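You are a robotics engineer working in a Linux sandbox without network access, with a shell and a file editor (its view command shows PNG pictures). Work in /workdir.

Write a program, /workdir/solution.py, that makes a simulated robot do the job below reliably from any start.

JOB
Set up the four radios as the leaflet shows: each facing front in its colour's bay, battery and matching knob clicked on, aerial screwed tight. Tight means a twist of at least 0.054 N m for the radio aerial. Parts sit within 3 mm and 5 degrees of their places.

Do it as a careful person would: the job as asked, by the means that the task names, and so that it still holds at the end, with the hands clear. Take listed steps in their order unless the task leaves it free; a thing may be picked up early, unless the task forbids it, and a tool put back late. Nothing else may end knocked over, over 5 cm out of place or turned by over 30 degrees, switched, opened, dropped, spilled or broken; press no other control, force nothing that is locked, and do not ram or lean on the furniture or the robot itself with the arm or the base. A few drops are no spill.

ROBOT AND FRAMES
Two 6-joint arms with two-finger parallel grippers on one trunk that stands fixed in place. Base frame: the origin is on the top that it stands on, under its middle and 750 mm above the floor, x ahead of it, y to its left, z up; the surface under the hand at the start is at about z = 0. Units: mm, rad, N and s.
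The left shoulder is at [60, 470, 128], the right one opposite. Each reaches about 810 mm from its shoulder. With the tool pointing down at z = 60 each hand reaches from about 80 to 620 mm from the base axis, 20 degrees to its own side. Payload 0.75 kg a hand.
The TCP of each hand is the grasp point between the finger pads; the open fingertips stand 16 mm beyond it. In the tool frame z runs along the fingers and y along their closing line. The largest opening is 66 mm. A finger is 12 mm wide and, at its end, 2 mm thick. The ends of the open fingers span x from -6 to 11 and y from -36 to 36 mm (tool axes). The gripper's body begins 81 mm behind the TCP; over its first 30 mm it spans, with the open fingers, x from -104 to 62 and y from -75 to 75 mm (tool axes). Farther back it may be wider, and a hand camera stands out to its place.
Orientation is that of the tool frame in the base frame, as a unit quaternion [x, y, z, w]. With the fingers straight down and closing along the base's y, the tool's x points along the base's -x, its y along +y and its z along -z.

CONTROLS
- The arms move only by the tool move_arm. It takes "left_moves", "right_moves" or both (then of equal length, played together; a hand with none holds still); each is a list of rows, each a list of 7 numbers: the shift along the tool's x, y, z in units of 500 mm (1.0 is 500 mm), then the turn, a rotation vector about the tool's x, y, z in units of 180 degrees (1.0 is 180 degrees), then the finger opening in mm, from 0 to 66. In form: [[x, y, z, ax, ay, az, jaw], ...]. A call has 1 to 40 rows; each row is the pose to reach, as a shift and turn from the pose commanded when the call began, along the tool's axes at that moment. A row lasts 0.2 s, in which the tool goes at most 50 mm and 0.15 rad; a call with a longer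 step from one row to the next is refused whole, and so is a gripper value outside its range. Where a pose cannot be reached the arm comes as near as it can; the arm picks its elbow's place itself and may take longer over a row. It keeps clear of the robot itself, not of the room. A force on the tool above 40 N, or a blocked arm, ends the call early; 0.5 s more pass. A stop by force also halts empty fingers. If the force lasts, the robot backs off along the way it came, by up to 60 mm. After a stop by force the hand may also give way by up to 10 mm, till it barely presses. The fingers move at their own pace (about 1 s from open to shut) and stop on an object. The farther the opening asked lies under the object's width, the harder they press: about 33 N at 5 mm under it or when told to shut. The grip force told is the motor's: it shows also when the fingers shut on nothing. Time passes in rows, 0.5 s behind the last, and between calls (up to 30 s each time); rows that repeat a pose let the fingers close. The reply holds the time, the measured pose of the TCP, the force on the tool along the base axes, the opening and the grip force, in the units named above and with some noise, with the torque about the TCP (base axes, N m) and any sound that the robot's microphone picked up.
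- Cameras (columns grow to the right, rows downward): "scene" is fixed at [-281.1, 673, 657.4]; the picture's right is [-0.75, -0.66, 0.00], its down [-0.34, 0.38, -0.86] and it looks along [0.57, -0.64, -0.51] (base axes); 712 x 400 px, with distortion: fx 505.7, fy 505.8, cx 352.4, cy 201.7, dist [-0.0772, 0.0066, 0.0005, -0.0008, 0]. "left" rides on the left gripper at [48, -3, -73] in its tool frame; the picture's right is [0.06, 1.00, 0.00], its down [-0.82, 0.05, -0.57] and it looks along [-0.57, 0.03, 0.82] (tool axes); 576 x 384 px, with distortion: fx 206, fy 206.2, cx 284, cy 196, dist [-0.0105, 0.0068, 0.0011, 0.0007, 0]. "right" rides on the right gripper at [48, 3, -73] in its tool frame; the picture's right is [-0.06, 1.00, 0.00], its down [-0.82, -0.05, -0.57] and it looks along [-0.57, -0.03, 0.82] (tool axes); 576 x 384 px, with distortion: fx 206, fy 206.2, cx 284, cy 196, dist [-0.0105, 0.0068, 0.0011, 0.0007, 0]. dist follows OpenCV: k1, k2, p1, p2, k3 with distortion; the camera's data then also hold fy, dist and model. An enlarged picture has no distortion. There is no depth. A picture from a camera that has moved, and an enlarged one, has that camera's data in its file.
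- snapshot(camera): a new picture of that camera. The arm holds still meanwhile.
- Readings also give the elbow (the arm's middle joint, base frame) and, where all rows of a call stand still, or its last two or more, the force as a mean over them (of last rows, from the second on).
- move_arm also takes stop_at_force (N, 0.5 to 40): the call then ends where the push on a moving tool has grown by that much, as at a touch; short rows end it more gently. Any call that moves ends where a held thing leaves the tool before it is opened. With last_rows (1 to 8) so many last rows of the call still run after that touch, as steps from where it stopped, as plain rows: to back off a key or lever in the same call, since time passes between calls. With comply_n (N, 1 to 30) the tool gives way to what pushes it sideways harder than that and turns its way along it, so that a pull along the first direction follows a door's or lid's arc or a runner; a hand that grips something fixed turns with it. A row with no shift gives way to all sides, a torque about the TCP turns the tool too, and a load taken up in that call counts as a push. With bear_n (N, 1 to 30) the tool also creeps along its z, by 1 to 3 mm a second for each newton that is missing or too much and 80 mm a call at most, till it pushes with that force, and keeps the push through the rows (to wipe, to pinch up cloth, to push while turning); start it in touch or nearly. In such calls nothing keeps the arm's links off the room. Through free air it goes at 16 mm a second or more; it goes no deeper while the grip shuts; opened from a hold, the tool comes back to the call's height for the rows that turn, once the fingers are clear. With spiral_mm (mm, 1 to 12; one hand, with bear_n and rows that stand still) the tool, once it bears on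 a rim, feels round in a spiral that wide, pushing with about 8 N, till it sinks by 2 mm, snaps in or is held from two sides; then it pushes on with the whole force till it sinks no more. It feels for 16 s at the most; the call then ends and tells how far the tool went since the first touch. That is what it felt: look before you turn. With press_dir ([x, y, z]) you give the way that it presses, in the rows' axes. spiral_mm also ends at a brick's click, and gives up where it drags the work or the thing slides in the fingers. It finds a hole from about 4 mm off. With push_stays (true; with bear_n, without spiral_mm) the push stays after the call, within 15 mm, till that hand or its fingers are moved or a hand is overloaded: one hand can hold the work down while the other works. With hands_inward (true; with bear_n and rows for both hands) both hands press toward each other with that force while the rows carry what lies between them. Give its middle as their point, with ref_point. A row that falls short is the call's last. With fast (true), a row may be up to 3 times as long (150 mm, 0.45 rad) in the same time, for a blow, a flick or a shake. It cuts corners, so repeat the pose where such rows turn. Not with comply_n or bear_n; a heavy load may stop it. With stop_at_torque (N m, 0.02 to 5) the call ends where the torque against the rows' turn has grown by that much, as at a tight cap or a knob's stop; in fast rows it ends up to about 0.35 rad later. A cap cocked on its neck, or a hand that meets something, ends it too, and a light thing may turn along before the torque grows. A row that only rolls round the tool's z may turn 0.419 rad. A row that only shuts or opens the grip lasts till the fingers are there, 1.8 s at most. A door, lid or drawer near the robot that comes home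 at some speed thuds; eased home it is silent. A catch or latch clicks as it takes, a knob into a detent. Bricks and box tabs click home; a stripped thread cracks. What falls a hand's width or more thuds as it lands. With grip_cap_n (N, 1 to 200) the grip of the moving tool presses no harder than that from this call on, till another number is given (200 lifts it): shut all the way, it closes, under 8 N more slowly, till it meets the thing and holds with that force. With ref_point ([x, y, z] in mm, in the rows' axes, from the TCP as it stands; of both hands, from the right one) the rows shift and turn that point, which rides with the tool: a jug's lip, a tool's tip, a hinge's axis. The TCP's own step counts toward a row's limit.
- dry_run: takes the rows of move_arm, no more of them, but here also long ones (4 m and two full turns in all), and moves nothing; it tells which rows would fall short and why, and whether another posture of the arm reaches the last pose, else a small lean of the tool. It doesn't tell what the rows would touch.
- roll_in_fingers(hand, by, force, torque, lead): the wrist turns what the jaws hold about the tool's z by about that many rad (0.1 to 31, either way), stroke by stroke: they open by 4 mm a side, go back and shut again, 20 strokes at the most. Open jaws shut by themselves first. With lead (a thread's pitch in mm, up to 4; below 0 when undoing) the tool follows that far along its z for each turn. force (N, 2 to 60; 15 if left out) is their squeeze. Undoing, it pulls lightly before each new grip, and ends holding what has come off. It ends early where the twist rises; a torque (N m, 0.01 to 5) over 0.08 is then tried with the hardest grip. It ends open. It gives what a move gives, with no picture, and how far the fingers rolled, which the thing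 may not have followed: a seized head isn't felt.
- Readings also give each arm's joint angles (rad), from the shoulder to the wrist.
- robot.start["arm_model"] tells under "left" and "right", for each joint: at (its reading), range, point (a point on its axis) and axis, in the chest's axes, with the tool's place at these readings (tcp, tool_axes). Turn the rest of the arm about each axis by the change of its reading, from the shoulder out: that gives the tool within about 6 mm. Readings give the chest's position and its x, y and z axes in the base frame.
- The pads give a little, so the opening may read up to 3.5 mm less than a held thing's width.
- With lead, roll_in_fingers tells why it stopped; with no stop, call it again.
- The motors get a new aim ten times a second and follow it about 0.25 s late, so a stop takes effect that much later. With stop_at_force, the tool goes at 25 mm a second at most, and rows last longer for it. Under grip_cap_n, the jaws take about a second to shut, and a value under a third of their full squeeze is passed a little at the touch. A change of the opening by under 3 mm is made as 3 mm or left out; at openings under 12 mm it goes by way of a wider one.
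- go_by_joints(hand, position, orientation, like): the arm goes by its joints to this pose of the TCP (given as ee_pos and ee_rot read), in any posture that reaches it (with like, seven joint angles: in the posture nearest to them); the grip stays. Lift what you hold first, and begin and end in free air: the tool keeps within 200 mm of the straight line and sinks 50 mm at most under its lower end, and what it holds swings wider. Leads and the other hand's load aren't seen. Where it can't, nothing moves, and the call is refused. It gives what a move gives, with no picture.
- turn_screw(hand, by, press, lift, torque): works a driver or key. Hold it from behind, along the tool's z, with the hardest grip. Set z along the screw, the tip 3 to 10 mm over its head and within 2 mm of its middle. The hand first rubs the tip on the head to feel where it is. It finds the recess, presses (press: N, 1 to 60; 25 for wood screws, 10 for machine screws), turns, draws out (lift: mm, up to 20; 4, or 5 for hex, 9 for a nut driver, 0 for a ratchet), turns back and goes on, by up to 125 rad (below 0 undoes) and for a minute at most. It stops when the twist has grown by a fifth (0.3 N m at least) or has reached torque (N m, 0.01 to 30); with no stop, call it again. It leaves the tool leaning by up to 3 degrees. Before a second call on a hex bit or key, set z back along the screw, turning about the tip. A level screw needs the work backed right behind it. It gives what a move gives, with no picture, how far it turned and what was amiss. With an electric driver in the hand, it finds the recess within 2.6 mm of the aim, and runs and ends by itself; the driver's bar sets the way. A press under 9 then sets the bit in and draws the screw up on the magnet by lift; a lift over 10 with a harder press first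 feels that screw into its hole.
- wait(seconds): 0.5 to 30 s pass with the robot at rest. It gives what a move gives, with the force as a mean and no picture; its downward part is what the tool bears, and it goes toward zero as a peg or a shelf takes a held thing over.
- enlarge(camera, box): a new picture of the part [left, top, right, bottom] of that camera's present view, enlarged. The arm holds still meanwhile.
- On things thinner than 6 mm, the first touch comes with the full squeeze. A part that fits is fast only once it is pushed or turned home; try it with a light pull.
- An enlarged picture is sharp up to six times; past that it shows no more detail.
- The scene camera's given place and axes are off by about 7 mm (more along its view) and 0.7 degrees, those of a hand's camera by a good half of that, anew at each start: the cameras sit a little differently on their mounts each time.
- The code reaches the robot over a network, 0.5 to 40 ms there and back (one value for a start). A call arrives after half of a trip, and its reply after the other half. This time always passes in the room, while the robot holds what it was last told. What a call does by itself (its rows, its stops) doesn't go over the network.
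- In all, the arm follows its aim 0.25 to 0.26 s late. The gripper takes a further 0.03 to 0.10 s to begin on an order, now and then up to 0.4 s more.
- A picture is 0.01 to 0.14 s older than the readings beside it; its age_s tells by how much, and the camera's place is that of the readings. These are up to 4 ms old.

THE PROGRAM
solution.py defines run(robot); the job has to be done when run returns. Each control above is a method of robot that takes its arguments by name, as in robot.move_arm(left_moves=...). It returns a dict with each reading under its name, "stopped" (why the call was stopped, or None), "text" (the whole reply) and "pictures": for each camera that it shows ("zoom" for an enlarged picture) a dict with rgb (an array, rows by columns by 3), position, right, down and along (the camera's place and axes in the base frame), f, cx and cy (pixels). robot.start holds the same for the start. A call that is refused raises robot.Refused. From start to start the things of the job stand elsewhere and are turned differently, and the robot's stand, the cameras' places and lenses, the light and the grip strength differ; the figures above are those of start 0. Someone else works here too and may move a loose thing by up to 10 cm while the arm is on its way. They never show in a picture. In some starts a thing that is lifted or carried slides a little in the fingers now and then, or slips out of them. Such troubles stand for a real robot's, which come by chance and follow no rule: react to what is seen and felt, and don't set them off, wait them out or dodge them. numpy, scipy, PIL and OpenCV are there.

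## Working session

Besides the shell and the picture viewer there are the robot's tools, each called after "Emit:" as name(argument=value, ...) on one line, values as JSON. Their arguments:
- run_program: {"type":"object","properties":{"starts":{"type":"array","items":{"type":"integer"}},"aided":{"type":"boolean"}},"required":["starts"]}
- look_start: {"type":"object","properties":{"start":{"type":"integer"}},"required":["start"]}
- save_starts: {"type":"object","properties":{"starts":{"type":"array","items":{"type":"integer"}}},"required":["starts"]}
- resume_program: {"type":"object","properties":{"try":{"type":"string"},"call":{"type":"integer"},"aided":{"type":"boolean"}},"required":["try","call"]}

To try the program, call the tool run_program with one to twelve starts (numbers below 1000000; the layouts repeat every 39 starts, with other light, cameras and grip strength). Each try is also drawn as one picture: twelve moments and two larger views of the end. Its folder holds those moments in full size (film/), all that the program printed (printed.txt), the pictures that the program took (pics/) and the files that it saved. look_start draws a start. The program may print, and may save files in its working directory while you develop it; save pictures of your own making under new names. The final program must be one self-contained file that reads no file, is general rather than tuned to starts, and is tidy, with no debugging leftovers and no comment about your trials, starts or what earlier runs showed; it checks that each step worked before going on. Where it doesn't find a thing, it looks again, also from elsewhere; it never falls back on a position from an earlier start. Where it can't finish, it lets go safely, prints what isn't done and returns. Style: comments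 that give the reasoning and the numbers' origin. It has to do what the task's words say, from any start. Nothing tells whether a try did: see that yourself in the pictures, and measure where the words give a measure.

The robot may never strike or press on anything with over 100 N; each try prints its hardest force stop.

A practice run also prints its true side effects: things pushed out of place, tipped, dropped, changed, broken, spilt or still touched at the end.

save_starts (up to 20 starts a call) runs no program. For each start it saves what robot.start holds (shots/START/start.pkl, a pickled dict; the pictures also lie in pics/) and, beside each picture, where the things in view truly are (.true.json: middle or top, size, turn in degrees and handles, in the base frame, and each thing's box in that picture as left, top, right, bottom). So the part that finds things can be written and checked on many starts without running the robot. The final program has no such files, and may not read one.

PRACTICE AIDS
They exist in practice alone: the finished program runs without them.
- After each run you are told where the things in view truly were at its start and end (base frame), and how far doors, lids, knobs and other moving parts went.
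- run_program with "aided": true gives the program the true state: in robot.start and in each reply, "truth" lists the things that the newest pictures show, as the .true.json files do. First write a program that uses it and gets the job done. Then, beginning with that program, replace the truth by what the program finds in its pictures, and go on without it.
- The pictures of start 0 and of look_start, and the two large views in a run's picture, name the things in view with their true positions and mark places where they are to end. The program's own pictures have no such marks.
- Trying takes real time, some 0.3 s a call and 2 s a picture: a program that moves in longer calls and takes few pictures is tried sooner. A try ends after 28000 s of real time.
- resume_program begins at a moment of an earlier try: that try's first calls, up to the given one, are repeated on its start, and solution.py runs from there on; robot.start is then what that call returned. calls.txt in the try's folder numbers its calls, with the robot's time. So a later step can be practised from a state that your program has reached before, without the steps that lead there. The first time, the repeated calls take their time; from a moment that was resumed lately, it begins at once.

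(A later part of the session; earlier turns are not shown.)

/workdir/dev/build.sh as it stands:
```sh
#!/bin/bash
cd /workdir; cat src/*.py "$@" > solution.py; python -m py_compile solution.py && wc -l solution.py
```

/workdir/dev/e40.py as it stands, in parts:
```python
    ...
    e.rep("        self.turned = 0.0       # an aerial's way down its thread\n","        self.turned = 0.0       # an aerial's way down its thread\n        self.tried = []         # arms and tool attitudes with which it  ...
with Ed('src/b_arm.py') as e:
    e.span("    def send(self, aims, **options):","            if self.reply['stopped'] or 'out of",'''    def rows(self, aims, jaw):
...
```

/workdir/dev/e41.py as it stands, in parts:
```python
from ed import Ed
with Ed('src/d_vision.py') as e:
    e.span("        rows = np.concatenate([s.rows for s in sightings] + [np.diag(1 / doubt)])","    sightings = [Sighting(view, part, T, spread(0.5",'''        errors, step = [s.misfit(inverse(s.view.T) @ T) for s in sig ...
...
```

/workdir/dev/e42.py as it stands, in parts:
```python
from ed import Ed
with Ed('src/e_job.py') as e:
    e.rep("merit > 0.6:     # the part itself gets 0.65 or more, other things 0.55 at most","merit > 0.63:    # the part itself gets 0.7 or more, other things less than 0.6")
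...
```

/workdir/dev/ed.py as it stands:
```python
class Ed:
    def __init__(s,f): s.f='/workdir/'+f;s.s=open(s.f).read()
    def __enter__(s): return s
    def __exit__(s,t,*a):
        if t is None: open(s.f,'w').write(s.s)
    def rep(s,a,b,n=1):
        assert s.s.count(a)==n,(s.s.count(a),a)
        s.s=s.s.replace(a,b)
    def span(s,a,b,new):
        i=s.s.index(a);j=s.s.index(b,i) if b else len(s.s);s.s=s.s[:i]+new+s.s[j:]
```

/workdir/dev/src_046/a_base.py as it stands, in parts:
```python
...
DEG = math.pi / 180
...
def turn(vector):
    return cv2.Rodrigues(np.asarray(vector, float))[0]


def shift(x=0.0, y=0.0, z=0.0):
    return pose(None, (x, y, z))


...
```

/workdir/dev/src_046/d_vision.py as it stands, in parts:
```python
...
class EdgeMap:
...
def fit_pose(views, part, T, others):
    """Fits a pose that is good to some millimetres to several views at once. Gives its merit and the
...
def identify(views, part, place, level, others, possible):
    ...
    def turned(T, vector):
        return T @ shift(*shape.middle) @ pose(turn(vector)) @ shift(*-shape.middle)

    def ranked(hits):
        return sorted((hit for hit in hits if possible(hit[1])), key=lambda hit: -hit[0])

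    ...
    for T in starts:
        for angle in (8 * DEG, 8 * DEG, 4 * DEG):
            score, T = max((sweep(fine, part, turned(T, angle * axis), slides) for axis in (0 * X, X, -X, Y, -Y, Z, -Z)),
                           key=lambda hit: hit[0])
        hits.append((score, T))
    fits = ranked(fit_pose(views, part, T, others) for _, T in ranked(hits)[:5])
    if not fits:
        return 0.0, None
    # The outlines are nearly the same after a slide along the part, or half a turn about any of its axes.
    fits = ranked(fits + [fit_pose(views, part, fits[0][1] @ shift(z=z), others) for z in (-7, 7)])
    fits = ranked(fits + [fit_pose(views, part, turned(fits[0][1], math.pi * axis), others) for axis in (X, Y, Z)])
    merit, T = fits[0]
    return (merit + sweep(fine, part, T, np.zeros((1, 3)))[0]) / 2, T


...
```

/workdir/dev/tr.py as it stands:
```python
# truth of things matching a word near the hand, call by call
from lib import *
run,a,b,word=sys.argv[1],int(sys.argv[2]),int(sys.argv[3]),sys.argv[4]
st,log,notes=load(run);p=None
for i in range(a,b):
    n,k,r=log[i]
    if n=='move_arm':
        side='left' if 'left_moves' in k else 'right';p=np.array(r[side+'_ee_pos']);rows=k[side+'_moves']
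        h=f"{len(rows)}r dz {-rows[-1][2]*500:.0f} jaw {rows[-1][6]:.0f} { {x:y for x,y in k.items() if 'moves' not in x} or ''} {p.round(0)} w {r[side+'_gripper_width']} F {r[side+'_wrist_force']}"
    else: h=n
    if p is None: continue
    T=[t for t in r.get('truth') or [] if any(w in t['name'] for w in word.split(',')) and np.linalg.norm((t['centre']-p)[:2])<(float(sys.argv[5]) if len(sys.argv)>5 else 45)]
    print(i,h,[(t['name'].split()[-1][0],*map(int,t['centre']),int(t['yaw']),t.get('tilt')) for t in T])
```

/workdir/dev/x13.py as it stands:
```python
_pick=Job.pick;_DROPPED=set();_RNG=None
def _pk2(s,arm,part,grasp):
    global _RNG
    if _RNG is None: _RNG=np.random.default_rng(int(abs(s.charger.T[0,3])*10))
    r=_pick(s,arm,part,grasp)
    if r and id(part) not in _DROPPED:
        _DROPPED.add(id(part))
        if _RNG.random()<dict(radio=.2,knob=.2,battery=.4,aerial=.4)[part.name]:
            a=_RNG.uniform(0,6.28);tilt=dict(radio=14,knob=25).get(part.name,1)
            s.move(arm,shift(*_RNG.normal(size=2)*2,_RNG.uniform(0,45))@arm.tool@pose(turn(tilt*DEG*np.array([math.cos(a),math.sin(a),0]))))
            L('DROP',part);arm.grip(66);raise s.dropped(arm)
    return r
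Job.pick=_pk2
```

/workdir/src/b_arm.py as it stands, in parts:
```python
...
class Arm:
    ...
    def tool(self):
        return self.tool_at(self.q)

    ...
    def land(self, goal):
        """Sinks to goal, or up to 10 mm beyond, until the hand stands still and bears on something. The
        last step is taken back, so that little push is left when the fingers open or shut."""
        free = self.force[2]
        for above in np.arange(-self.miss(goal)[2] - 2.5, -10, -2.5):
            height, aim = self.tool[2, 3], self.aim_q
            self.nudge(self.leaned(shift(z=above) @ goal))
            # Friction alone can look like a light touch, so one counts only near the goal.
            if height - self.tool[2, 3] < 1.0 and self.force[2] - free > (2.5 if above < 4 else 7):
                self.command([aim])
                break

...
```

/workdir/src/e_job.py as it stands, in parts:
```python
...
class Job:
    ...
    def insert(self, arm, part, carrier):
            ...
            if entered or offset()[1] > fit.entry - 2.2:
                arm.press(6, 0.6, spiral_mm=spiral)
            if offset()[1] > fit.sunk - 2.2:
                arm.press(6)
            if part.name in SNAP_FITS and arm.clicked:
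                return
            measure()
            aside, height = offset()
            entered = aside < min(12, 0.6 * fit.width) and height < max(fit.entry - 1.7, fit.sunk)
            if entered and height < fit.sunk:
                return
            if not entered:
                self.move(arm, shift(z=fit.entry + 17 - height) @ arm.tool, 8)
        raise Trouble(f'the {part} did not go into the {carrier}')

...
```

View /workdir/pics/a.png

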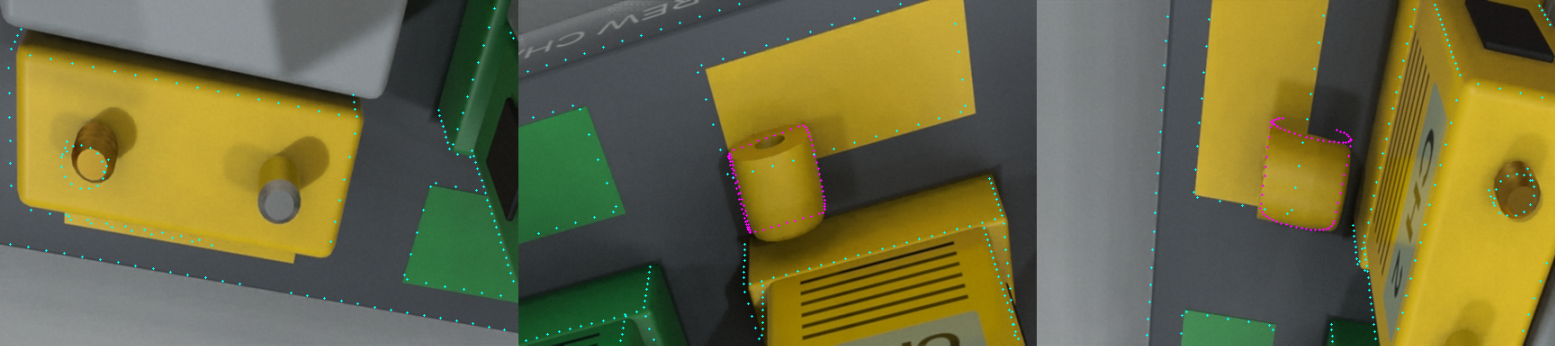

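```bash
cd /workdir/dev; python - <<'E'
from ed import Ed
with Ed('src/d_vision.py') as e:
    e.rep('''    # The outlines are nearly the same after a slide along the part, or half a turn about any of its axes.
    fits = ranked(fits + [fit_pose(views, part, fits[0][1] @ shift(z=z), others) for z in (-7, 7)])
''','''    # The outlines are nearly the same after a slide along the part, or half a turn about any of its axes;
    # those of a knob, which is as high as wide, after a quarter turn too.
    quarters = [turn(Z * a * DEG) @ X * math.pi / 2 for a in range(0, 360, 45) if part.name == 'knob']
    fits = ranked(fits + [fit_pose(views, part, turned(fits[0][1], quarter), others) for quarter in quarters])
    fits = ranked(fits + [fit_pose(views, part, fits[0][1] @ shift(z=z), others) for z in (-7, 7)])
''')
with Ed('src/e_job.py') as e:
    e.rep('''            entered = aside < min(12, 0.6 * fit.width) and height < max(fit.entry - 1.7, fit.sunk)
''','''            # A round part also sinks beside its 6 mm peg, or by tilting the radio with its rim.
            entered = aside < (5 if part.shape.is_round else 8) and height < max(fit.entry - 1.7, fit.sunk)
''')
E
python k135.py | sed -n 2p; grep -l all_cases *.py; cat it3.py
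```

```text
0.6522151655144267 [319.52 -20.37  43.89] [-0.97  0.26  0.04]
ic.py
it.py
it3.py
from ic import *
for k,(name,job,part,V,mid,t,m0) in enumerate(all_cases()):
    if k%2!=int(sys.argv[1]) or part.name not in sys.argv[2]: continue
    m,T=identify(V,part,mid,job.level_at(mid)[0],job.parts,lambda T:apply(T,np.concatenate(part.shape.hulls))[:,2].min()>-5 and job.is_free(part,T,-3))
    if T is None: T=np.eye(4)
    print('T' if t else 'F',name,part.name,'%.2f'%m,(apply(T,part.shape.middle)-(t['centre'] if t else mid)).round(),'tilt %.0f'%(tilt_of(T)/DEG),t and t['tilt'],flush=True)
```

```bash
cd /workdir; awk -F'[][]' '$2>=626 && $2<=800' runs/047_start156/log.txt | cut -c1-230; cd dev; python tr.py 047_start156 640 790 blue\ chann | cut -c1-200 | awk 'NR%1==0' | tail -75
```

```text
[628]   IDENT 4 views merit 0.88 [ 260.1 -347.9   18.8] tilt 89
[628]   FOUND AGAIN blue knob [ 260.1 -347.9   18.8] tilt 89 yaw 5 buried 0.0
[631]   TURN blue knob right merit 15.6 open 30.5 pick z [-0.3  3.4 -9.4] x up 0.34 goal [ 131.9 -173.3    8.1] tilt 90 z [-0.7  3.1 -9.5]
[634]     sight 110 blue knob  sup 0.93 n 80 d [ 1.4 -1.  -0.1  0.8 -0.4  0. ]
[658]      landed [ 0.6 -1.6 -0.1] [-0.2  0.2 -0.4] F [-0.1 -3.5 14.1]
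[661]     sight 111 blue knob held sup 0.85 n 80 d [-0.4 -0.9  0.2  0.3 -0.2  0. ]
[665]     sight 112 blue knob held sup 0.79 n 80 d [ 0.  -0.5  0.2  0.1 -0.1  0. ]
[673]      landed [-0.1 -0.8 -2.6] [0.  0.5 0.3] F [-0.5 -3.2 10.4]
[678]      not allowed [ 127.2 -151.7   16.4] [ 1.5 -6.3 -7.7]
[687]      not allowed [ 129.9 -164.9   17.1] [ -0.  -0. -10.]
[688]      not allowed [ 129.9 -165.    17.1] [ -0.   0. -10.]
[689]      not allowed [ 129.9 -165.    17.1] [  0.   0. -10.]
[690]      not allowed [ 129.9 -165.1   17.1] [  0.  -0. -10.]
[698]      not allowed [ 114.9 -179.9   17.1] [ -0.  -0. -10.]
[699]      not allowed [ 114.9 -180.    17.1] [ -0.   0. -10.]
[700]      not allowed [ 114.9 -180.    17.1] [  0.   0. -10.]
[701]      not allowed [ 114.9 -180.1   17.1] [  0.  -0. -10.]
[705]   TURN blue knob right merit 15.2 open 30.5 pick z [ -0.   0. -10.] x up 0.00 goal [ 116.9 -203.3    8.1] tilt 90 z [ -0.   0. -10.]
[709]     sight 113 blue knob  sup 0.96 n 80 d [-0.3 -0.6  0.   1.4 -0.4 -0. ]
[734]      landed [-0.4 -0.1  1. ] [0.1 0.3 0.4] F [ 1.2 -1.4 14.2]
[737]     sight 114 blue knob held sup 0.93 n 80 d [ 0.1  0.3  0.3  0.3  0.1 -0. ]
[741]     sight 115 blue knob held sup 0.84 n 80 d [-0.1 -0.2  0.2  0.2  0.  -0. ]
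[749]   !! move_arm ['stopped in row 1 (right hand): the force on the tool passed its limit at 48 N (the readings are from after the stop); the commanded pose is now the measured one']
[750]      landed [-0.2  0.4 -0.9] [-0.4  0.3 -0. ] F [ 0.1 -5.8 23.6]
[760]   TURN blue knob right merit 12.3 open 30.5 pick z [ 1.5 -6.3 -7.7] x up 0.64 goal [ 130. -165.    0.] tilt 0 z [ 7.3 -2.2 -6.4]
[762]     approach jaw 66.0 lift 14
[763]     sight 116 blue knob  sup 0.95 n 80 d [ 0.7 -0.   4.9  1.4  0.3  0. ]
[789]      landed [-0.1 -0.5  2.4] [-0.3  0.5 -0.3] F [1.1 0.2 8.5]
[792]     sight 117 blue knob held sup 0.90 n 80 d [ 0.4  1.5  0.9  0.3 -0.2  0. ]
[796]     sight 118 blue knob held sup 0.93 n 80 d [-0.3 -1.2  0.4  0.  -0.1  0. ]
715 1r dz -1 jaw 30  [ 125. -173.   55.] w 30.4 F [-0.3, -0.1, 1.5] [('k', 120, -165, 8, -166, 88)]
716 1r dz -3 jaw 30  [ 126. -172.   54.] w 30.4 F [0.4, 1.3, 1.6] [('k', 120, -165, 8, -166, 88)]
717 1r dz -4 jaw 30  [ 125. -174.   51.] w 30.4 F [0.3, 0.3, 2.0] [('k', 120, -165, 8, -166, 88)]
718 1r dz -3 jaw 30  [ 126. -173.   48.] w 30.4 F [-0.3, 0.0, 2.2] [('k', 120, -165, 8, -166, 88)]
719 1r dz -3 jaw 30  [ 125. -173.   43.] w 30.4 F [0.0, -2.7, 0.4] [('k', 120, -165, 8, -166, 88)]
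720 1r dz -1 jaw 30  [ 125. -173.   43.] w 30.4 F [-0.2, 0.3, 2.2] [('k', 120, -165, 8, -166, 88)]
721 1r dz -3 jaw 30  [ 125. -171.   41.] w 30.4 F [0.5, -0.1, 0.9] [('k', 120, -165, 8, -166, 88)]
722 1r dz -4 jaw 30  [ 125. -173.   38.] w 30.4 F [0.8, 0.0, 1.9] [('k', 120, -165, 8, -166, 88)]
723 1r dz -3 jaw 30  [ 126. -174.   35.] w 30.4 F [-0.4, -0.7, 0.7] [('k', 120, -165, 8, -166, 88)]
724 1r dz -3 jaw 30  [ 126. -174.   32.] w 30.4 F [0.0, 0.1, 1.2] [('k', 120, -165, 8, -166, 88)]
725 1r dz -2 jaw 30  [ 126. -174.   29.] w 30.4 F [-0.8, 0.7, 1.3] [('k', 120, -165, 8, -166, 88)]
726 1r dz -2 jaw 30  [ 126. -173.   27.] w 30.4 F [0.1, -0.2, 1.5] [('k', 120, -165, 8, -166, 88)]
727 1r dz -2 jaw 30  [ 124. -174.   24.] w 30.4 F [-0.2, -0.8, 1.3] [('k', 120, -165, 8, -166, 88)]
728 1r dz -1 jaw 30  [ 125. -173.   24.] w 30.4 F [0.2, 0.2, 1.6] [('k', 120, -165, 8, -166, 88)]
729 1r dz -4 jaw 30  [ 126. -173.   21.] w 30.4 F [0.2, 1.0, 1.1] [('k', 120, -165, 8, -166, 88)]
730 1r dz -4 jaw 30  [ 126. -174.   17.] w 30.4 F [-0.4, 0.6, 1.4] [('k', 120, -165, 8, -166, 88)]
731 1r dz -2 jaw 30  [ 126. -173.   16.] w 30.4 F [1.0, -1.2, 7.7] [('k', 120, -165, 8, -166, 88)]
732 1r dz -3 jaw 30  [ 126. -173.   16.] w 30.0 F [0.3, -4.6, 19.4] [('k', 120, -165, 8, -166, 88)]
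733 1r dz 3 jaw 30  [ 126. -173.   16.] w 30.0 F [1.2, -1.4, 14.2] [('k', 120, -165, 8, -166, 88)]
734 2r dz -0 jaw 0  [ 125. -173.   16.] w 15.6 F [1.2, -2.0, 10.0] [('k', 121, -165, 9, -166, 88)]
735 5r dz 35 jaw 0  [ 124. -171.   39.] w 15.6 F [0.8, -0.2, -2.2] [('k', 120, -163, 32, -165, 88)]
736 enlarge [('k', 120, -163, 32, -165, 88)]
737 9r dz 126 jaw 0  [ 123. -171.  164.] w 15.6 F [0.9, 0.9, -2.4] [('k', 119, -163, 157, -165, 87)]
738 2r dz -5 jaw 0  [ 111. -204.  162.] w 15.6 F [1.3, 4.2, -0.1] [('k', 107, -196, 155, -166, 89)]
739 9r dz -133 jaw 0  [ 111. -205.   39.] w 15.6 F [0.1, 1.2, 2.3] [('k', 107, -196, 31, -167, 90)]
740 enlarge [('k', 107, -196, 31, -167, 90)]
741 2r dz -10 jaw 0  [ 110. -205.   28.] w 15.6 F [1.1, -0.9, 1.6] [('k', 106, -197, 21, -166, 90)]
742 1r dz -2 jaw 0  [ 110. -204.   26.] w 15.6 F [-0.4, 0.4, 1.5] [('k', 105, -196, 19, -166, 90)]
743 1r dz -3 jaw 0  [ 110. -203.   24.] w 15.6 F [0.6, 0.5, 3.4] [('k', 105, -195, 16, -166, 90)]
744 1r dz -3 jaw 0  [ 110. -204.   20.] w 15.6 F [0.0, 0.7, 0.8] [('k', 106, -195, 13, -166, 90)]
745 1r dz -2 jaw 0  [ 111. -204.   19.] w 15.6 F [0.4, 0.1, 1.1] [('k', 106, -196, 12, -167, 90)]
746 1r dz -3 jaw 0  [ 111. -205.   17.] w 15.6 F [0.7, 0.1, 1.9] [('k', 106, -197, 9, -167, 90)]
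747 1r dz -3 jaw 0  [ 111. -205.   16.] w 15.6 F [0.6, -6.5, 22.3] [('k', 106, -197, 9, -167, 90)]
748 1r dz -4 jaw 0  [ 111. -205.   16.] w 15.6 F [0.0, -0.9, 5.0] [('k', 106, -197, 9, -167, 90)]
749 1r dz -8 jaw 0  [ 111. -205.   16.] w 15.6 F [0.1, -5.8, 23.6] [('k', 106, -197, 8, -166, 90)]
750 1r dz 11 jaw 0  [ 111. -202.   17.] w 15.6 F [-0.4, -1.5, -0.9] [('k', 107, -193, 10, -166, 89)]
751 2r dz -0 jaw 30  [ 112. -200.   18.] w 29.6 F [0.4, -1.0, 0.2] [('k', 107, -193, 8, -166, 88)]
752 6r dz 51 jaw 30  [ 112. -197.   62.] w 29.6 F [-0.1, 0.8, -2.0] [('k', 107, -193, 8, -166, 88)]
753 2r dz -0 jaw 66  [ 112. -196.   63.] w 65.6 F [0.2, 1.1, -2.2] [('k', 107, -193, 8, -166, 88)]
754 7r dz 101 jaw 66  [ 111. -196.  162.] w 65.6 F [0.9, 0.8, -2.7] [('k', 107, -193, 8, -166, 88)]
755 26r dz 123 jaw 66  [ 270. -429.  286.] w 65.6 F [-1.5, -0.1, -2.7] []
756 dry_run []
757 1r dz 8 jaw 66  [271. 431. 294.] w 65.2 F [2.0, -0.1, 2.6] []
758 dry_run []
759 dry_run []
760 21r dz -132 jaw 66  [ 106. -180.  165.] w 65.6 F [-0.2, -4.1, -0.6] [('k', 107, -193, 8, -166, 88)]
761 5r dz -64 jaw 66  [ 105. -182.   89.] w 65.6 F [0.7, -0.3, 1.2] [('k', 107, -193, 8, -166, 88)]
762 enlarge [('k', 107, -193, 8, -166, 88)]
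763 2r dz -0 jaw 30  [ 105. -182.   88.] w 30.4 F [-1.7, -0.9, 0.3] [('k', 107, -193, 8, -166, 88)]
764 3r dz -18 jaw 30  [ 109. -186.   71.] w 30.4 F [1.2, 0.8, 1.8] [('k', 107, -193, 8, -166, 88)]
765 1r dz -2 jaw 30  [ 110. -187.   69.] w 30.4 F [-0.4, -0.3, 1.8] [('k', 107, -193, 8, -166, 88)]
766 1r dz -2 jaw 30  [ 108. -186.   66.] w 30.4 F [-0.4, 0.4, 0.6] [('k', 107, -193, 8, -166, 88)]
767 1r dz -2 jaw 30  [ 108. -186.   63.] w 30.4 F [-0.6, 0.3, 0.7] [('k', 107, -193, 8, -166, 88)]
768 1r dz -1 jaw 30  [ 108. -188.   61.] w 30.4 F [-1.1, 1.6, 0.6] [('k', 107, -193, 8, -166, 88)]
769 1r dz -1 jaw 30  [ 109. -188.   59.] w 30.4 F [-0.2, 0.4, 1.3] [('k', 107, -193, 8, -166, 88)]
770 1r dz -1 jaw 30  [ 109. -187.   56.] w 30.4 F [0.5, 1.0, 0.1] [('k', 107, -193, 8, -166, 88)]
771 1r dz -2 jaw 30  [ 109. -187.   54.] w 30.4 F [0.6, -0.1, 0.8] [('k', 107, -193, 8, -166, 88)]
772 1r dz -2 jaw 30  [ 108. -187.   53.] w 30.4 F [0.7, 0.4, 1.8] [('k', 107, -193, 8, -166, 88)]
773 1r dz -3 jaw 30  [ 109. -187.   49.] w 30.4 F [0.6, 1.1, 1.6] [('k', 107, -193, 8, -166, 88)]
774 1r dz -2 jaw 30  [ 108. -187.   46.] w 30.4 F [0.3, 0.9, 1.0] [('k', 107, -193, 8, -166, 88)]
775 1r dz -2 jaw 30  [ 108. -188.   44.] w 30.4 F [-0.2, 1.5, 2.3] [('k', 107, -193, 8, -166, 88)]
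776 1r dz -1 jaw 30  [ 108. -186.   41.] w 30.4 F [0.0, 0.2, 1.3] [('k', 107, -193, 8, -166, 88)]
777 1r dz -2 jaw 30  [ 108. -187.   40.] w 30.4 F [0.4, 0.2, 2.3] [('k', 107, -193, 8, -166, 88)]
778 1r dz -3 jaw 30  [ 108. -189.   35.] w 30.4 F [0.2, -2.1, 1.1] [('k', 107, -193, 8, -166, 88)]
779 1r dz 0 jaw 30  [ 108. -188.   34.] w 30.4 F [-0.1, 0.0, 0.9] [('k', 107, -193, 8, -166, 88)]
780 1r dz -2 jaw 30  [ 108. -187.   32.] w 30.4 F [0.1, 0.4, 1.3] [('k', 107, -193, 8, -166, 88)]
781 1r dz -3 jaw 30  [ 108. -186.   30.] w 30.4 F [-0.3, 0.7, 0.3] [('k', 107, -193, 8, -166, 88)]
782 1r dz -3 jaw 30  [ 108. -188.   26.] w 30.4 F [-0.7, 0.5, 0.2] [('k', 107, -193, 8, -166, 88)]
783 1r dz -1 jaw 30  [ 108. -188.   23.] w 30.4 F [0.4, -0.8, 1.3] [('k', 107, -193, 8, -166, 88)]
784 1r dz -1 jaw 30  [ 108. -188.   22.] w 30.4 F [0.0, -0.1, 0.6] [('k', 107, -193, 8, -166, 88)]
785 1r dz -2 jaw 30  [ 108. -189.   19.] w 30.4 F [0.3, -2.2, 1.3] [('k', 107, -193, 8, -166, 88)]
786 1r dz -1 jaw 30  [ 108. -187.   17.] w 30.4 F [0.1, -0.4, 2.9] [('k', 107, -193, 8, -166, 88)]
787 1r dz -2 jaw 30  [ 108. -187.   17.] w 30.4 F [-1.1, -0.3, 9.8] [('k', 107, -193, 8, -166, 88)]
788 1r dz 2 jaw 30  [ 108. -187.   17.] w 30.4 F [1.1, 0.2, 8.5] [('k', 107, -193, 8, -166, 88)]
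789 2r dz -0 jaw 0  [ 107. -187.   17.] w 15.6 F [-0.8, -3.2, 6.0] [('k', 105, -193, 8, -166, 89)]
```

```bash
cd /workdir/dev; python - <<'E'
from ed import Ed
with Ed('src/b_arm.py') as e:
    e.rep('''            if height - self.tool[2, 3] < 1.0 and self.force[2] - free > (2.5 if above < 4 else 7):
''','''            is_still = height - self.tool[2, 3] < 1.0
            if self.force[2] - free > ((2.5 if above < 4 else 7) if is_still else 12):
''')
E
(MORE="04" timeout 550 python it3.py 0 knob > /tmp/i0.txt 2>&1 &  MORE="04" timeout 550 python it3.py 1 knob > /tmp/i1.txt 2>&1; wait); sort /tmp/i0.txt /tmp/i1.txt | cut -c1-150
```

```text
                                                ^^^^^^^^^^^^^^^^^^^^
                                                ^^^^^^^^^^^^^^^^^^^^
                                             ~~~~~~~~~^^^^^^
                                             ~~~~~~~~~^^^^^^
                                        ~~~~~~~~~^^^^^^^^^^^^^
                                        ~~~~~~~~~^^^^^^^^^^^^^
    V=[view_at(job,log,i) for i in idx];part=job.parts[lost]
    V=[view_at(job,log,i) for i in idx];part=job.parts[lost]
    for k,(name,job,part,V,mid,t,m0) in enumerate(all_cases()):
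    for k,(name,job,part,V,mid,t,m0) in enumerate(all_cases()):
    for p in os.environ.get('MORE','').split(): yield from icases(p)
    for p in os.environ.get('MORE','').split(): yield from icases(p)
  File "/workdir/dev/ic.py", line 28, in icases
  File "/workdir/dev/ic.py", line 28, in icases
  File "/workdir/dev/ic.py", line 45, in all_cases
  File "/workdir/dev/ic.py", line 45, in all_cases
  File "/workdir/dev/it3.py", line 2, in <module>
  File "/workdir/dev/it3.py", line 2, in <module>
F 031_start4.1002 knob 0.41 [ 4.  3. 12.] tilt 165 None
F 031_start4.957 knob 0.35 [-2. -3. -6.] tilt 71 None
F 031_start4.966 knob 0.36 [-0.  0. -5.] tilt 50 None
F 031_start4.984 knob 0.28 [1. 2. 1.] tilt 127 None
F 031_start4.993 knob 0.42 [ 3.  2. -5.] tilt 67 None
T 031_start3.624 knob 0.86 [6. 1. 5.] tilt 86 87
T 031_start3.684 knob 0.92 [5. 0. 2.] tilt 0 0
T 031_start3.760 knob 0.92 [ 2. -1.  3.] tilt 0 0
T 031_start4.1061 knob 0.96 [ 2. -1.  1.] tilt 87 88
T 031_start4.678 knob 0.97 [ 2. -0.  4.] tilt 87 87
T 031_start4.738 knob 0.92 [ 2. -0. -0.] tilt 1 0
T 031_start4.855 knob 0.92 [ 4. -0.  0.] tilt 0 0
T 031_start4.888 knob 0.92 [ 4. -1.  1.] tilt 0 0
T 031_start4.922 knob 0.92 [ 4. -0.  0.] tilt 0 0
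T 031_start9.1004 knob 0.95 [11. -1.  1.] tilt 90 90
T 041_start58.500 knob 0.93 [ 3. -5.  1.] tilt 1 0
T 041_start78.737 knob 0.93 [ 9. -1.  1.] tilt 0 0
T 041_start84.548 knob 0.93 [13. -4.  3.] tilt 0 0
T 044_start86.526 knob 0.92 [-6.  3.  1.] tilt 0 0
T 044_start94.579 knob 0.92 [-6.  4.  2.] tilt 0 0
T 1.2 knob 0.89 [2. 1. 1.] tilt 87 88
T 1.3 knob 0.84 [2. 1. 1.] tilt 88 88
T 2.2 knob 0.83 [-3.  2.  1.] tilt 90 90
T 3.2 knob 0.84 [ 6. -1.  3.] tilt 1 0
T 3.3 knob 0.97 [ 3. -4.  3.] tilt 180 180
T 4.1 knob 0.86 [ 4. -1.  2.] tilt 90 90
T 6.2 knob 0.79 [10. -1.  1.] tilt 0 0
T 6.3 knob 0.95 [ 9. -1.  2.] tilt 180 180
T 8.2 knob 0.70 [-7.  1. -0.] tilt 91 90
T 8.3 knob 0.85 [-6.  2.  0.] tilt 0 0
T 9.2 knob 0.85 [ 8. -1.  2.] tilt 88 88
Traceback (most recent call last):
Traceback (most recent call last):
TypeError: list indices must be integers or slices, not NoneType
TypeError: list indices must be integers or slices, not NoneType
```

```bash
cd /workdir; dev/build.sh dev/hook.py dev/x13.py; cp -r src dev/src_048
```

```text
2251 solution.py
```

Emit:
run_program(starts=[158,159,160,161,162,163,164,165], aided=true)

```text
start 158: the program ran to its end; ended at 2346 s after 1494 calls; force stops 0; side effects: none; picture: runs/048_start158/film.png
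truly, at the start (base frame, mm): radio charger middle [246.0, -14.0, 17.0], turned -11.0 degrees; red crew radio middle [367.0, -422.0, 63.0], turned -90.0 degrees; yellow crew radio middle [343.0, 304.0, 63.0], turned 0.0 degrees; green crew radio middle [350.0, -299.0, 63.0], turned 12.0 degrees; blue crew radio middle [329.0, 195.0, 63.0], turned -94.0 degrees; radio battery middle [297.0, -422.0, 55.0], turned -90.0 degrees; red channel knob middle [192.0, 296.0, 18.0], turned -94.0 degrees; radio aerial middle [223.0, -394.0, 40.0], turned -90.0 degrees; radio battery middle [267.0, 319.0, 55.0], turned -94.0 degrees; yellow channel knob middle [184.0, 176.0, 18.0], turned -94.0 degrees; radio battery middle [297.0, -302.0, 55.0], turned -90.0 degrees; green channel knob middle [241.0, -458.0, 18.0], turned 115.0 degrees; radio aerial middle [223.0, -274.0, 40.0], turned -90.0 degrees; radio battery middle [259.0, 199.0, 55.0], turned -94.0 degrees; blue channel knob middle [227.0, -344.0, 18.0], turned 37.0 degrees; radio aerial middle [188.0, 232.0, 40.0], turned -94.0 degrees
truly, at the end (base frame, mm): radio charger middle [246.0, -14.0, 17.0], turned -11.0 degrees; red crew radio middle [133.0, 21.0, 66.0], turned -10.0 degrees; yellow crew radio middle [210.0, 7.0, 66.0], turned -10.0 degrees; green crew radio middle [286.0, -8.0, 66.0], turned -10.0 degrees; blue crew radio middle [363.0, -22.0, 66.0], turned -10.0 degrees; radio battery middle [365.0, -11.0, 64.0], turned -11.0 degrees; red channel knob middle [212.0, 279.0, 18.0], turned -97.0 degrees; radio aerial middle [349.0, -29.0, 141.0], turned -71.0 degrees; radio battery middle [225.0, 329.0, 28.0], turned -36.0 degrees; yellow channel knob middle [222.0, -4.0, 119.0], turned 49.0 degrees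; radio aerial middle [119.0, 15.0, 141.0], turned 34.0 degrees; radio battery middle [288.0, 4.0, 64.0], turned -10.0 degrees; green channel knob middle [298.0, -19.0, 119.0], turned -175.0 degrees; radio aerial middle [273.0, -14.0, 141.0], turned 27.0 degrees; radio battery middle [135.0, 33.0, 64.0], turned -10.0 degrees; blue channel knob middle [375.0, -33.0, 119.0], turned 70.0 degrees
the battery could not be fitted; the battery is not in the fingers any more; the battery lies where it cannot be taken
the red knob could not be fitted; the red knob lies where it cannot be taken
Not done: yellow radio's battery, red radio's knob

start 159: the program ran to its end; ended at 2180 s after 1562 calls; force stops 0; side effects: none; picture: runs/048_start159/film.png
truly, at the start (base frame, mm): radio charger middle [303.0, 9.0, 17.0], turned -90.0 degrees; red crew radio middle [343.0, -384.0, 63.0], turned -20.0 degrees; yellow crew radio middle [367.0, 372.0, 63.0], turned -90.0 degrees; green crew radio middle [335.0, -249.0, 63.0], turned 81.0 degrees; blue crew radio middle [352.0, 232.0, 63.0], turned 163.0 degrees; radio battery middle [283.0, -367.0, 55.0], turned -94.0 degrees; red channel knob middle [228.0, 328.0, 18.0], turned 12.0 degrees; radio aerial middle [211.0, -334.0, 40.0], turned -94.0 degrees; radio battery middle [297.0, 372.0, 55.0], turned -90.0 degrees; yellow channel knob middle [223.0, 224.0, 18.0], turned -90.0 degrees; radio battery middle [290.0, -247.0, 55.0], turned -94.0 degrees; green channel knob middle [207.0, -390.0, 18.0], turned -94.0 degrees; radio aerial middle [219.0, -214.0, 40.0], turned -94.0 degrees; radio battery middle [297.0, 252.0, 55.0], turned -90.0 degrees; blue channel knob middle [215.0, -270.0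, 18.0], turned -94.0 degrees; radio aerial middle [223.0, 280.0, 40.0], turned -90.0 degrees
truly, at the end (base frame, mm): radio charger middle [304.0, 9.0, 17.0], turned -90.0 degrees; red crew radio middle [318.0, 126.0, 66.0], turned -89.0 degrees; yellow crew radio middle [318.0, 48.0, 66.0], turned -89.0 degrees; green crew radio middle [318.0, -30.0, 66.0], turned -90.0 degrees; blue crew radio middle [317.0, -108.0, 66.0], turned -89.0 degrees; radio battery middle [329.0, -108.0, 64.0], turned -90.0 degrees; red channel knob middle [309.0, 112.0, 119.0], turned 73.0 degrees; radio aerial middle [308.0, -96.0, 141.0], turned -134.0 degrees; radio battery middle [329.0, 126.0, 64.0], turned -89.0 degrees; yellow channel knob middle [309.0, 34.0, 119.0], turned -79.0 degrees; radio aerial middle [309.0, 138.0, 141.0], turned -8.0 degrees; radio battery middle [329.0, -30.0, 64.0], turned -90.0 degrees; green channel knob middle [309.0, -44.0, 119.0], turned -119.0 degrees; radio aerial middle [309.0, -18.0, 141.0], turned -84.0 degrees; radio battery middle [329.0, 48.0, 64.0], turned -89.0 degrees; blue channel knob middle [308.0, -122.0, 119.0], turned -139.0 degrees
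All four radios are set up.

start 160: the program ran to its end; ended at 1529 s after 1096 calls; force stops 0; side effects: none; picture: runs/048_start160/film.png
truly, at the start (base frame, mm): radio charger middle [260.0, -6.0, 17.0], turned -109.0 degrees; red crew radio middle [367.0, -372.0, 63.0], turned -90.0 degrees; yellow crew radio middle [374.0, 371.0, 63.0], turned -87.0 degrees; green crew radio middle [367.0, -252.0, 63.0], turned -90.0 degrees; blue crew radio middle [379.0, 251.0, 63.0], turned -87.0 degrees; radio battery middle [297.0, -372.0, 55.0], turned -90.0 degrees; red channel knob middle [231.0, 337.0, 18.0], turned -87.0 degrees; radio aerial middle [223.0, -344.0, 40.0], turned -90.0 degrees; radio battery middle [303.0, 368.0, 55.0], turned -87.0 degrees; yellow channel knob middle [251.0, 218.0, 18.0], turned -118.0 degrees; radio aerial middle [228.0, 393.0, 40.0], turned -87.0 degrees; radio battery middle [297.0, -252.0, 55.0], turned -90.0 degrees; green channel knob middle [223.0, -400.0, 18.0], turned -90.0 degrees; radio aerial middle [223.0, -224.0, 40.0], turned -90.0 degrees; radio battery middle [309.0, 248.0, 55.0], turned -87.0 degrees; blue channel knob middle [223.0, -280.0, 18.0], turned -90.0 degrees
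truly, at the end (base frame, mm): radio charger middle [260.0, -6.0, 17.0], turned -109.0 degrees; red crew radio middle [312.0, 100.0, 66.0], turned -108.0 degrees; yellow crew radio middle [286.0, 26.0, 66.0], turned -109.0 degrees; green crew radio middle [261.0, -48.0, 66.0], turned -108.0 degrees; blue crew radio middle [235.0, -121.0, 66.0], turned -108.0 degrees; radio battery middle [246.0, -125.0, 64.0], turned -108.0 degrees; red channel knob middle [299.0, 90.0, 119.0], turned -62.0 degrees; radio aerial middle [230.0, -107.0, 141.0], turned -135.0 degrees; radio battery middle [297.0, 23.0, 64.0], turned -109.0 degrees; yellow channel knob middle [273.0, 16.0, 119.0], turned -82.0 degrees; radio aerial middle [307.0, 114.0, 141.0], turned -71.0 degrees; radio battery middle [271.0, -51.0, 64.0], turned -108.0 degrees; green channel knob middle [248.0, -58.0, 119.0], turned -98.0 degrees; radio aerial middle [256.0, -33.0, 141.0], turned -153.0 degrees; radio battery middle [322.0, 96.0, 64.0], turned -109.0 degrees; blue channel knob middle [222.0, -131.0, 119.0], turned -154.0 degrees
All four radios are set up.

start 161: the program ran to its end; ended at 2125 s after 1478 calls; force stops 0; side effects: none; picture: runs/048_start161/film.png
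truly, at the start (base frame, mm): radio charger middle [270.0, 2.0, 17.0], turned -114.0 degrees; red crew radio middle [351.0, -381.0, 63.0], turned 56.0 degrees; yellow crew radio middle [354.0, 369.0, 63.0], turned 129.0 degrees; green crew radio middle [352.0, -251.0, 63.0], turned -128.0 degrees; blue crew radio middle [380.0, 271.0, 63.0], turned -36.0 degrees; radio battery middle [297.0, -372.0, 55.0], turned -90.0 degrees; red channel knob middle [235.0, 370.0, 18.0], turned -173.0 degrees; radio aerial middle [223.0, -344.0, 40.0], turned -90.0 degrees; radio battery middle [297.0, 372.0, 55.0], turned -90.0 degrees; yellow channel knob middle [223.0, 224.0, 18.0], turned -90.0 degrees; radio aerial middle [223.0, 400.0, 40.0], turned -90.0 degrees; radio battery middle [297.0, -252.0, 55.0], turned -90.0 degrees; green channel knob middle [223.0, -400.0, 18.0], turned -90.0 degrees; radio aerial middle [223.0, -224.0, 40.0], turned -90.0 degrees; radio battery middle [297.0, 252.0, 55.0], turned -90.0 degrees; blue channel knob middle [223.0, -280.0, 18.0], turned -90.0 degrees
truly, at the end (base frame, mm): radio charger middle [270.0, 2.0, 17.0], turned -114.0 degrees; red crew radio middle [330.0, 103.0, 66.0], turned -113.0 degrees; yellow crew radio middle [298.0, 32.0, 66.0], turned -113.0 degrees; green crew radio middle [267.0, -39.0, 66.0], turned -113.0 degrees; blue crew radio middle [235.0, -111.0, 66.0], turned -113.0 degrees; radio battery middle [246.0, -115.0, 64.0], turned -113.0 degrees; red channel knob middle [317.0, 94.0, 119.0], turned 58.0 degrees; radio aerial middle [263.0, -24.0, 141.0], turned 21.0 degrees; radio battery middle [341.0, 99.0, 64.0], turned -114.0 degrees; yellow channel knob middle [285.0, 23.0, 119.0], turned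 -48.0 degrees; radio aerial middle [327.0, 118.0, 141.0], turned -108.0 degrees; radio battery middle [277.0, -44.0, 64.0], turned -113.0 degrees; green channel knob middle [253.0, -48.0, 119.0], turned -93.0 degrees; radio aerial middle [232.0, -96.0, 141.0], turned -150.0 degrees; radio battery middle [309.0, 27.0, 64.0], turned -114.0 degrees; blue channel knob middle [221.0, -120.0, 119.0], turned -161.0 degrees
All four radios are set up.

start 162: the program ran to its end; ended at 2340 s after 1648 calls; force stops 0; side effects: none; picture: runs/048_start162/film.png
truly, at the start (base frame, mm): radio charger middle [234.0, 45.0, 17.0], turned -32.0 degrees; red crew radio middle [355.0, -311.0, 63.0], turned 73.0 degrees; yellow crew radio middle [353.0, 408.0, 63.0], turned 2.0 degrees; green crew radio middle [372.0, -204.0, 63.0], turned -91.0 degrees; blue crew radio middle [358.0, 299.0, 63.0], turned -88.0 degrees; radio battery middle [299.0, -322.0, 55.0], turned -91.0 degrees; red channel knob middle [210.0, 385.0, 18.0], turned -88.0 degrees; radio aerial middle [226.0, -292.0, 40.0], turned -91.0 degrees; radio battery middle [283.0, 416.0, 55.0], turned -88.0 degrees; yellow channel knob middle [205.0, 275.0, 18.0], turned 19.0 degrees; radio aerial middle [208.0, 441.0, 40.0], turned -88.0 degrees; radio battery middle [302.0, -202.0, 55.0], turned -91.0 degrees; green channel knob middle [225.0, -348.0, 18.0], turned -91.0 degrees; radio aerial middle [229.0, -172.0, 40.0], turned -91.0 degrees; radio battery middle [287.0, 296.0, 55.0], turned -88.0 degrees; blue channel knob middle [235.0, -209.0, 18.0], turned -2.0 degrees
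truly, at the end (base frame, mm): radio charger middle [235.0, 45.0, 17.0], turned -32.0 degrees; red crew radio middle [143.0, 119.0, 66.0], turned -31.0 degrees; yellow crew radio middle [209.0, 78.0, 66.0], turned -31.0 degrees; green crew radio middle [275.0, 37.0, 66.0], turned -31.0 degrees; blue crew radio middle [341.0, -5.0, 66.0], turned -31.0 degrees; radio battery middle [347.0, 5.0, 64.0], turned -31.0 degrees; red channel knob middle [150.0, 104.0, 119.0], turned 16.0 degrees; radio aerial middle [326.0, -6.0, 141.0], turned 42.0 degrees; radio battery middle [149.0, 128.0, 64.0], turned -31.0 degrees; yellow channel knob middle [216.0, 63.0, 119.0], turned 137.0 degrees; radio aerial middle [127.0, 118.0, 141.0], turned -9.0 degrees; radio battery middle [281.0, 46.0, 64.0], turned -31.0 degrees; green channel knob middle [282.0, 22.0, 119.0], turned 131.0 degrees; radio aerial middle [260.0, 35.0, 141.0], turned -90.0 degrees; radio battery middle [215.0, 87.0, 64.0], turned -31.0 degrees; blue channel knob middle [348.0, -19.0, 119.0], turned -17.0 degrees
All four radios are set up.

start 163: the program ran to its end; ended at 3690 s after 1899 calls; force stops 0; side effects: crew radios battery2 on the floor; picture: runs/048_start163/film.png
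truly, at the start (base frame, mm): radio charger middle [258.0, 0.0, 17.0], turned 97.0 degrees; red crew radio middle [367.0, -372.0, 63.0], turned -90.0 degrees; yellow crew radio middle [367.0, 372.0, 63.0], turned -90.0 degrees; green crew radio middle [367.0, -252.0, 63.0], turned -90.0 degrees; blue crew radio middle [367.0, 252.0, 63.0], turned -90.0 degrees; radio battery middle [297.0, -372.0, 55.0], turned -90.0 degrees; red channel knob middle [223.0, 344.0, 18.0], turned -90.0 degrees; radio aerial middle [223.0, -344.0, 40.0], turned -90.0 degrees; radio battery middle [297.0, 372.0, 55.0], turned -90.0 degrees; yellow channel knob middle [223.0, 224.0, 18.0], turned -90.0 degrees; radio aerial middle [223.0, 400.0, 40.0], turned -90.0 degrees; radio battery middle [297.0, -252.0, 55.0], turned -90.0 degrees; green channel knob middle [223.0, -400.0, 18.0], turned -90.0 degrees; radio aerial middle [223.0, -224.0, 40.0], turned -90.0 degrees; radio battery middle [297.0, 252.0, 55.0], turned -90.0 degrees; blue channel knob middle [223.0, -280.0, 18.0], turned -90.0 degrees
truly, at the end (base frame, mm): radio charger middle [258.0, 0.0, 17.0], turned 97.0 degrees; red crew radio middle [259.0, -118.0, 66.0], turned 98.0 degrees; yellow crew radio middle [249.0, -41.0, 66.0], turned 98.0 degrees; green crew radio middle [239.0, 37.0, 66.0], turned 98.0 degrees; blue crew radio middle [230.0, 115.0, 66.0], turned 97.0 degrees; radio battery middle [238.0, -42.0, 64.0], turned 98.0 degrees; red channel knob middle [266.0, -103.0, 119.0], turned 53.0 degrees; radio aerial middle [260.0, -52.0, 141.0], turned 59.0 degrees; yellow channel knob middle [256.0, -26.0, 119.0], turned 143.0 degrees; radio aerial middle [250.0, 26.0, 141.0], turned -107.0 degrees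; radio battery middle [248.0, -120.0, 64.0], turned 98.0 degrees; green channel knob middle [246.0, 52.0, 119.0], turned 53.0 degrees; radio aerial middle [270.0, -129.0, 141.0], turned 149.0 degrees; radio battery middle [218.0, 113.0, 64.0], turned 97.0 degrees; blue channel knob middle [237.0, 129.0, 119.0], turned -61.0 degrees; radio aerial middle [41.0, 93.0, 7.0], turned 48.0 degrees
the battery could not be fitted; the battery is not in the fingers any more; the battery was not found
the aerial could not be fitted; the aerial is not in the fingers any more; the aerial lies where it cannot be taken
Not done: green radio's battery, blue radio's aerial

start 164: the program ran to its end; ended at 2114 s after 1350 calls; force stops 0; side effects: none; picture: runs/048_start164/film.png
truly, at the start (base frame, mm): radio charger middle [231.0, -46.0, 17.0], turned 167.0 degrees; red crew radio middle [383.0, -373.0, 63.0], turned -90.0 degrees; yellow crew radio middle [367.0, 372.0, 63.0], turned -90.0 degrees; green crew radio middle [382.0, -253.0, 63.0], turned -90.0 degrees; blue crew radio middle [367.0, 252.0, 63.0], turned -90.0 degrees; radio battery middle [312.0, -373.0, 55.0], turned -90.0 degrees; red channel knob middle [223.0, 344.0, 18.0], turned -90.0 degrees; radio aerial middle [239.0, -345.0, 40.0], turned -90.0 degrees; radio battery middle [297.0, 372.0, 55.0], turned -90.0 degrees; yellow channel knob middle [207.0, 208.0, 18.0], turned -40.0 degrees; radio aerial middle [223.0, 400.0, 40.0], turned -90.0 degrees; radio battery middle [312.0, -253.0, 55.0], turned -90.0 degrees; green channel knob middle [239.0, -401.0, 18.0], turned -90.0 degrees; radio aerial middle [238.0, -225.0, 40.0], turned -90.0 degrees; radio battery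 middle [297.0, 252.0, 55.0], turned -90.0 degrees; blue channel knob middle [238.0, -281.0, 18.0], turned -90.0 degrees
truly, at the end (base frame, mm): radio charger middle [231.0, -46.0, 17.0], turned 167.0 degrees; red crew radio middle [342.0, -87.0, 66.0], turned 168.0 degrees; yellow crew radio middle [266.0, -69.0, 66.0], turned 167.0 degrees; green crew radio middle [189.0, -51.0, 66.0], turned 167.0 degrees; blue crew radio middle [114.0, -33.0, 66.0], turned 167.0 degrees; radio battery middle [263.0, -80.0, 64.0], turned 167.0 degrees; red channel knob middle [330.0, -75.0, 119.0], turned 60.0 degrees; radio aerial middle [280.0, -63.0, 141.0], turned -68.0 degrees; radio battery middle [187.0, -62.0, 64.0], turned 167.0 degrees; yellow channel knob middle [255.0, -57.0, 119.0], turned -74.0 degrees; radio aerial middle [203.0, -45.0, 141.0], turned -173.0 degrees; radio battery middle [339.0, -98.0, 64.0], turned 168.0 degrees; green channel knob middle [178.0, -39.0, 119.0], turned 148.0 degrees; radio aerial middle [356.0, -81.0, 141.0], turned 115.0 degrees; radio battery middle [111.0, -45.0, 64.0], turned 167.0 degrees; blue channel knob middle [103.0, -22.0, 119.0], turned 103.0 degrees
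All four radios are set up.

start 165: the program ran to its end; ended at 2653 s after 1707 calls; force stops 0; side effects: none; picture: runs/048_start165/film.png
truly, at the start (base frame, mm): radio charger middle [255.0, -67.0, 17.0], turned -90.0 degrees; red crew radio middle [367.0, -422.0, 63.0], turned -90.0 degrees; yellow crew radio middle [367.0, 322.0, 63.0], turned -90.0 degrees; green crew radio middle [367.0, -302.0, 63.0], turned -90.0 degrees; blue crew radio middle [361.0, 194.0, 63.0], turned -4.0 degrees; radio battery middle [297.0, -422.0, 55.0], turned -90.0 degrees; red channel knob middle [223.0, 294.0, 18.0], turned -90.0 degrees; radio aerial middle [223.0, -394.0, 40.0], turned -90.0 degrees; radio battery middle [297.0, 322.0, 55.0], turned -90.0 degrees; yellow channel knob middle [228.0, 159.0, 18.0], turned -2.0 degrees; radio aerial middle [223.0, 350.0, 40.0], turned -90.0 degrees; radio battery middle [297.0, -302.0, 55.0], turned -90.0 degrees; radio aerial middle [223.0, -274.0, 40.0], turned -90.0 degrees; radio battery middle [297.0, 202.0, 55.0], turned -90.0 degrees; blue channel knob middle [223.0, -330.0, 18.0], turned -90.0 degrees; radio aerial middle [223.0, 230.0, 40.0], turned -90.0 degrees
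truly, at the end (base frame, mm): radio charger middle [256.0, -67.0, 17.0], turned -90.0 degrees; red crew radio middle [269.0, 50.0, 66.0], turned -90.0 degrees; yellow crew radio middle [270.0, -28.0, 66.0], turned -89.0 degrees; green crew radio middle [269.0, -106.0, 66.0], turned -90.0 degrees; blue crew radio middle [270.0, -184.0, 66.0], turned -89.0 degrees; radio battery middle [281.0, -183.0, 64.0], turned -89.0 degrees; red channel knob middle [260.0, 36.0, 119.0], turned -42.0 degrees; radio aerial middle [261.0, -171.0, 141.0], turned -112.0 degrees; radio battery middle [281.0, 50.0, 64.0], turned -90.0 degrees; yellow channel knob middle [261.0, -41.0, 119.0], turned 73.0 degrees; radio aerial middle [260.0, 62.0, 141.0], turned -32.0 degrees; radio battery middle [281.0, -106.0, 64.0], turned -90.0 degrees; green channel knob middle [260.0, -119.0, 119.0], turned 36.0 degrees; radio aerial middle [272.0, -389.0, 16.0], turned -57.0 degrees; radio battery middle [281.0, -27.0, 64.0], turned -89.0 degrees; blue channel knob middle [261.0, -197.0, 119.0], turned -135.0 degrees
the aerial could not be fitted; the aerial is not in the fingers any more; the aerial is not where it was
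Not done: green radio's aerial
```

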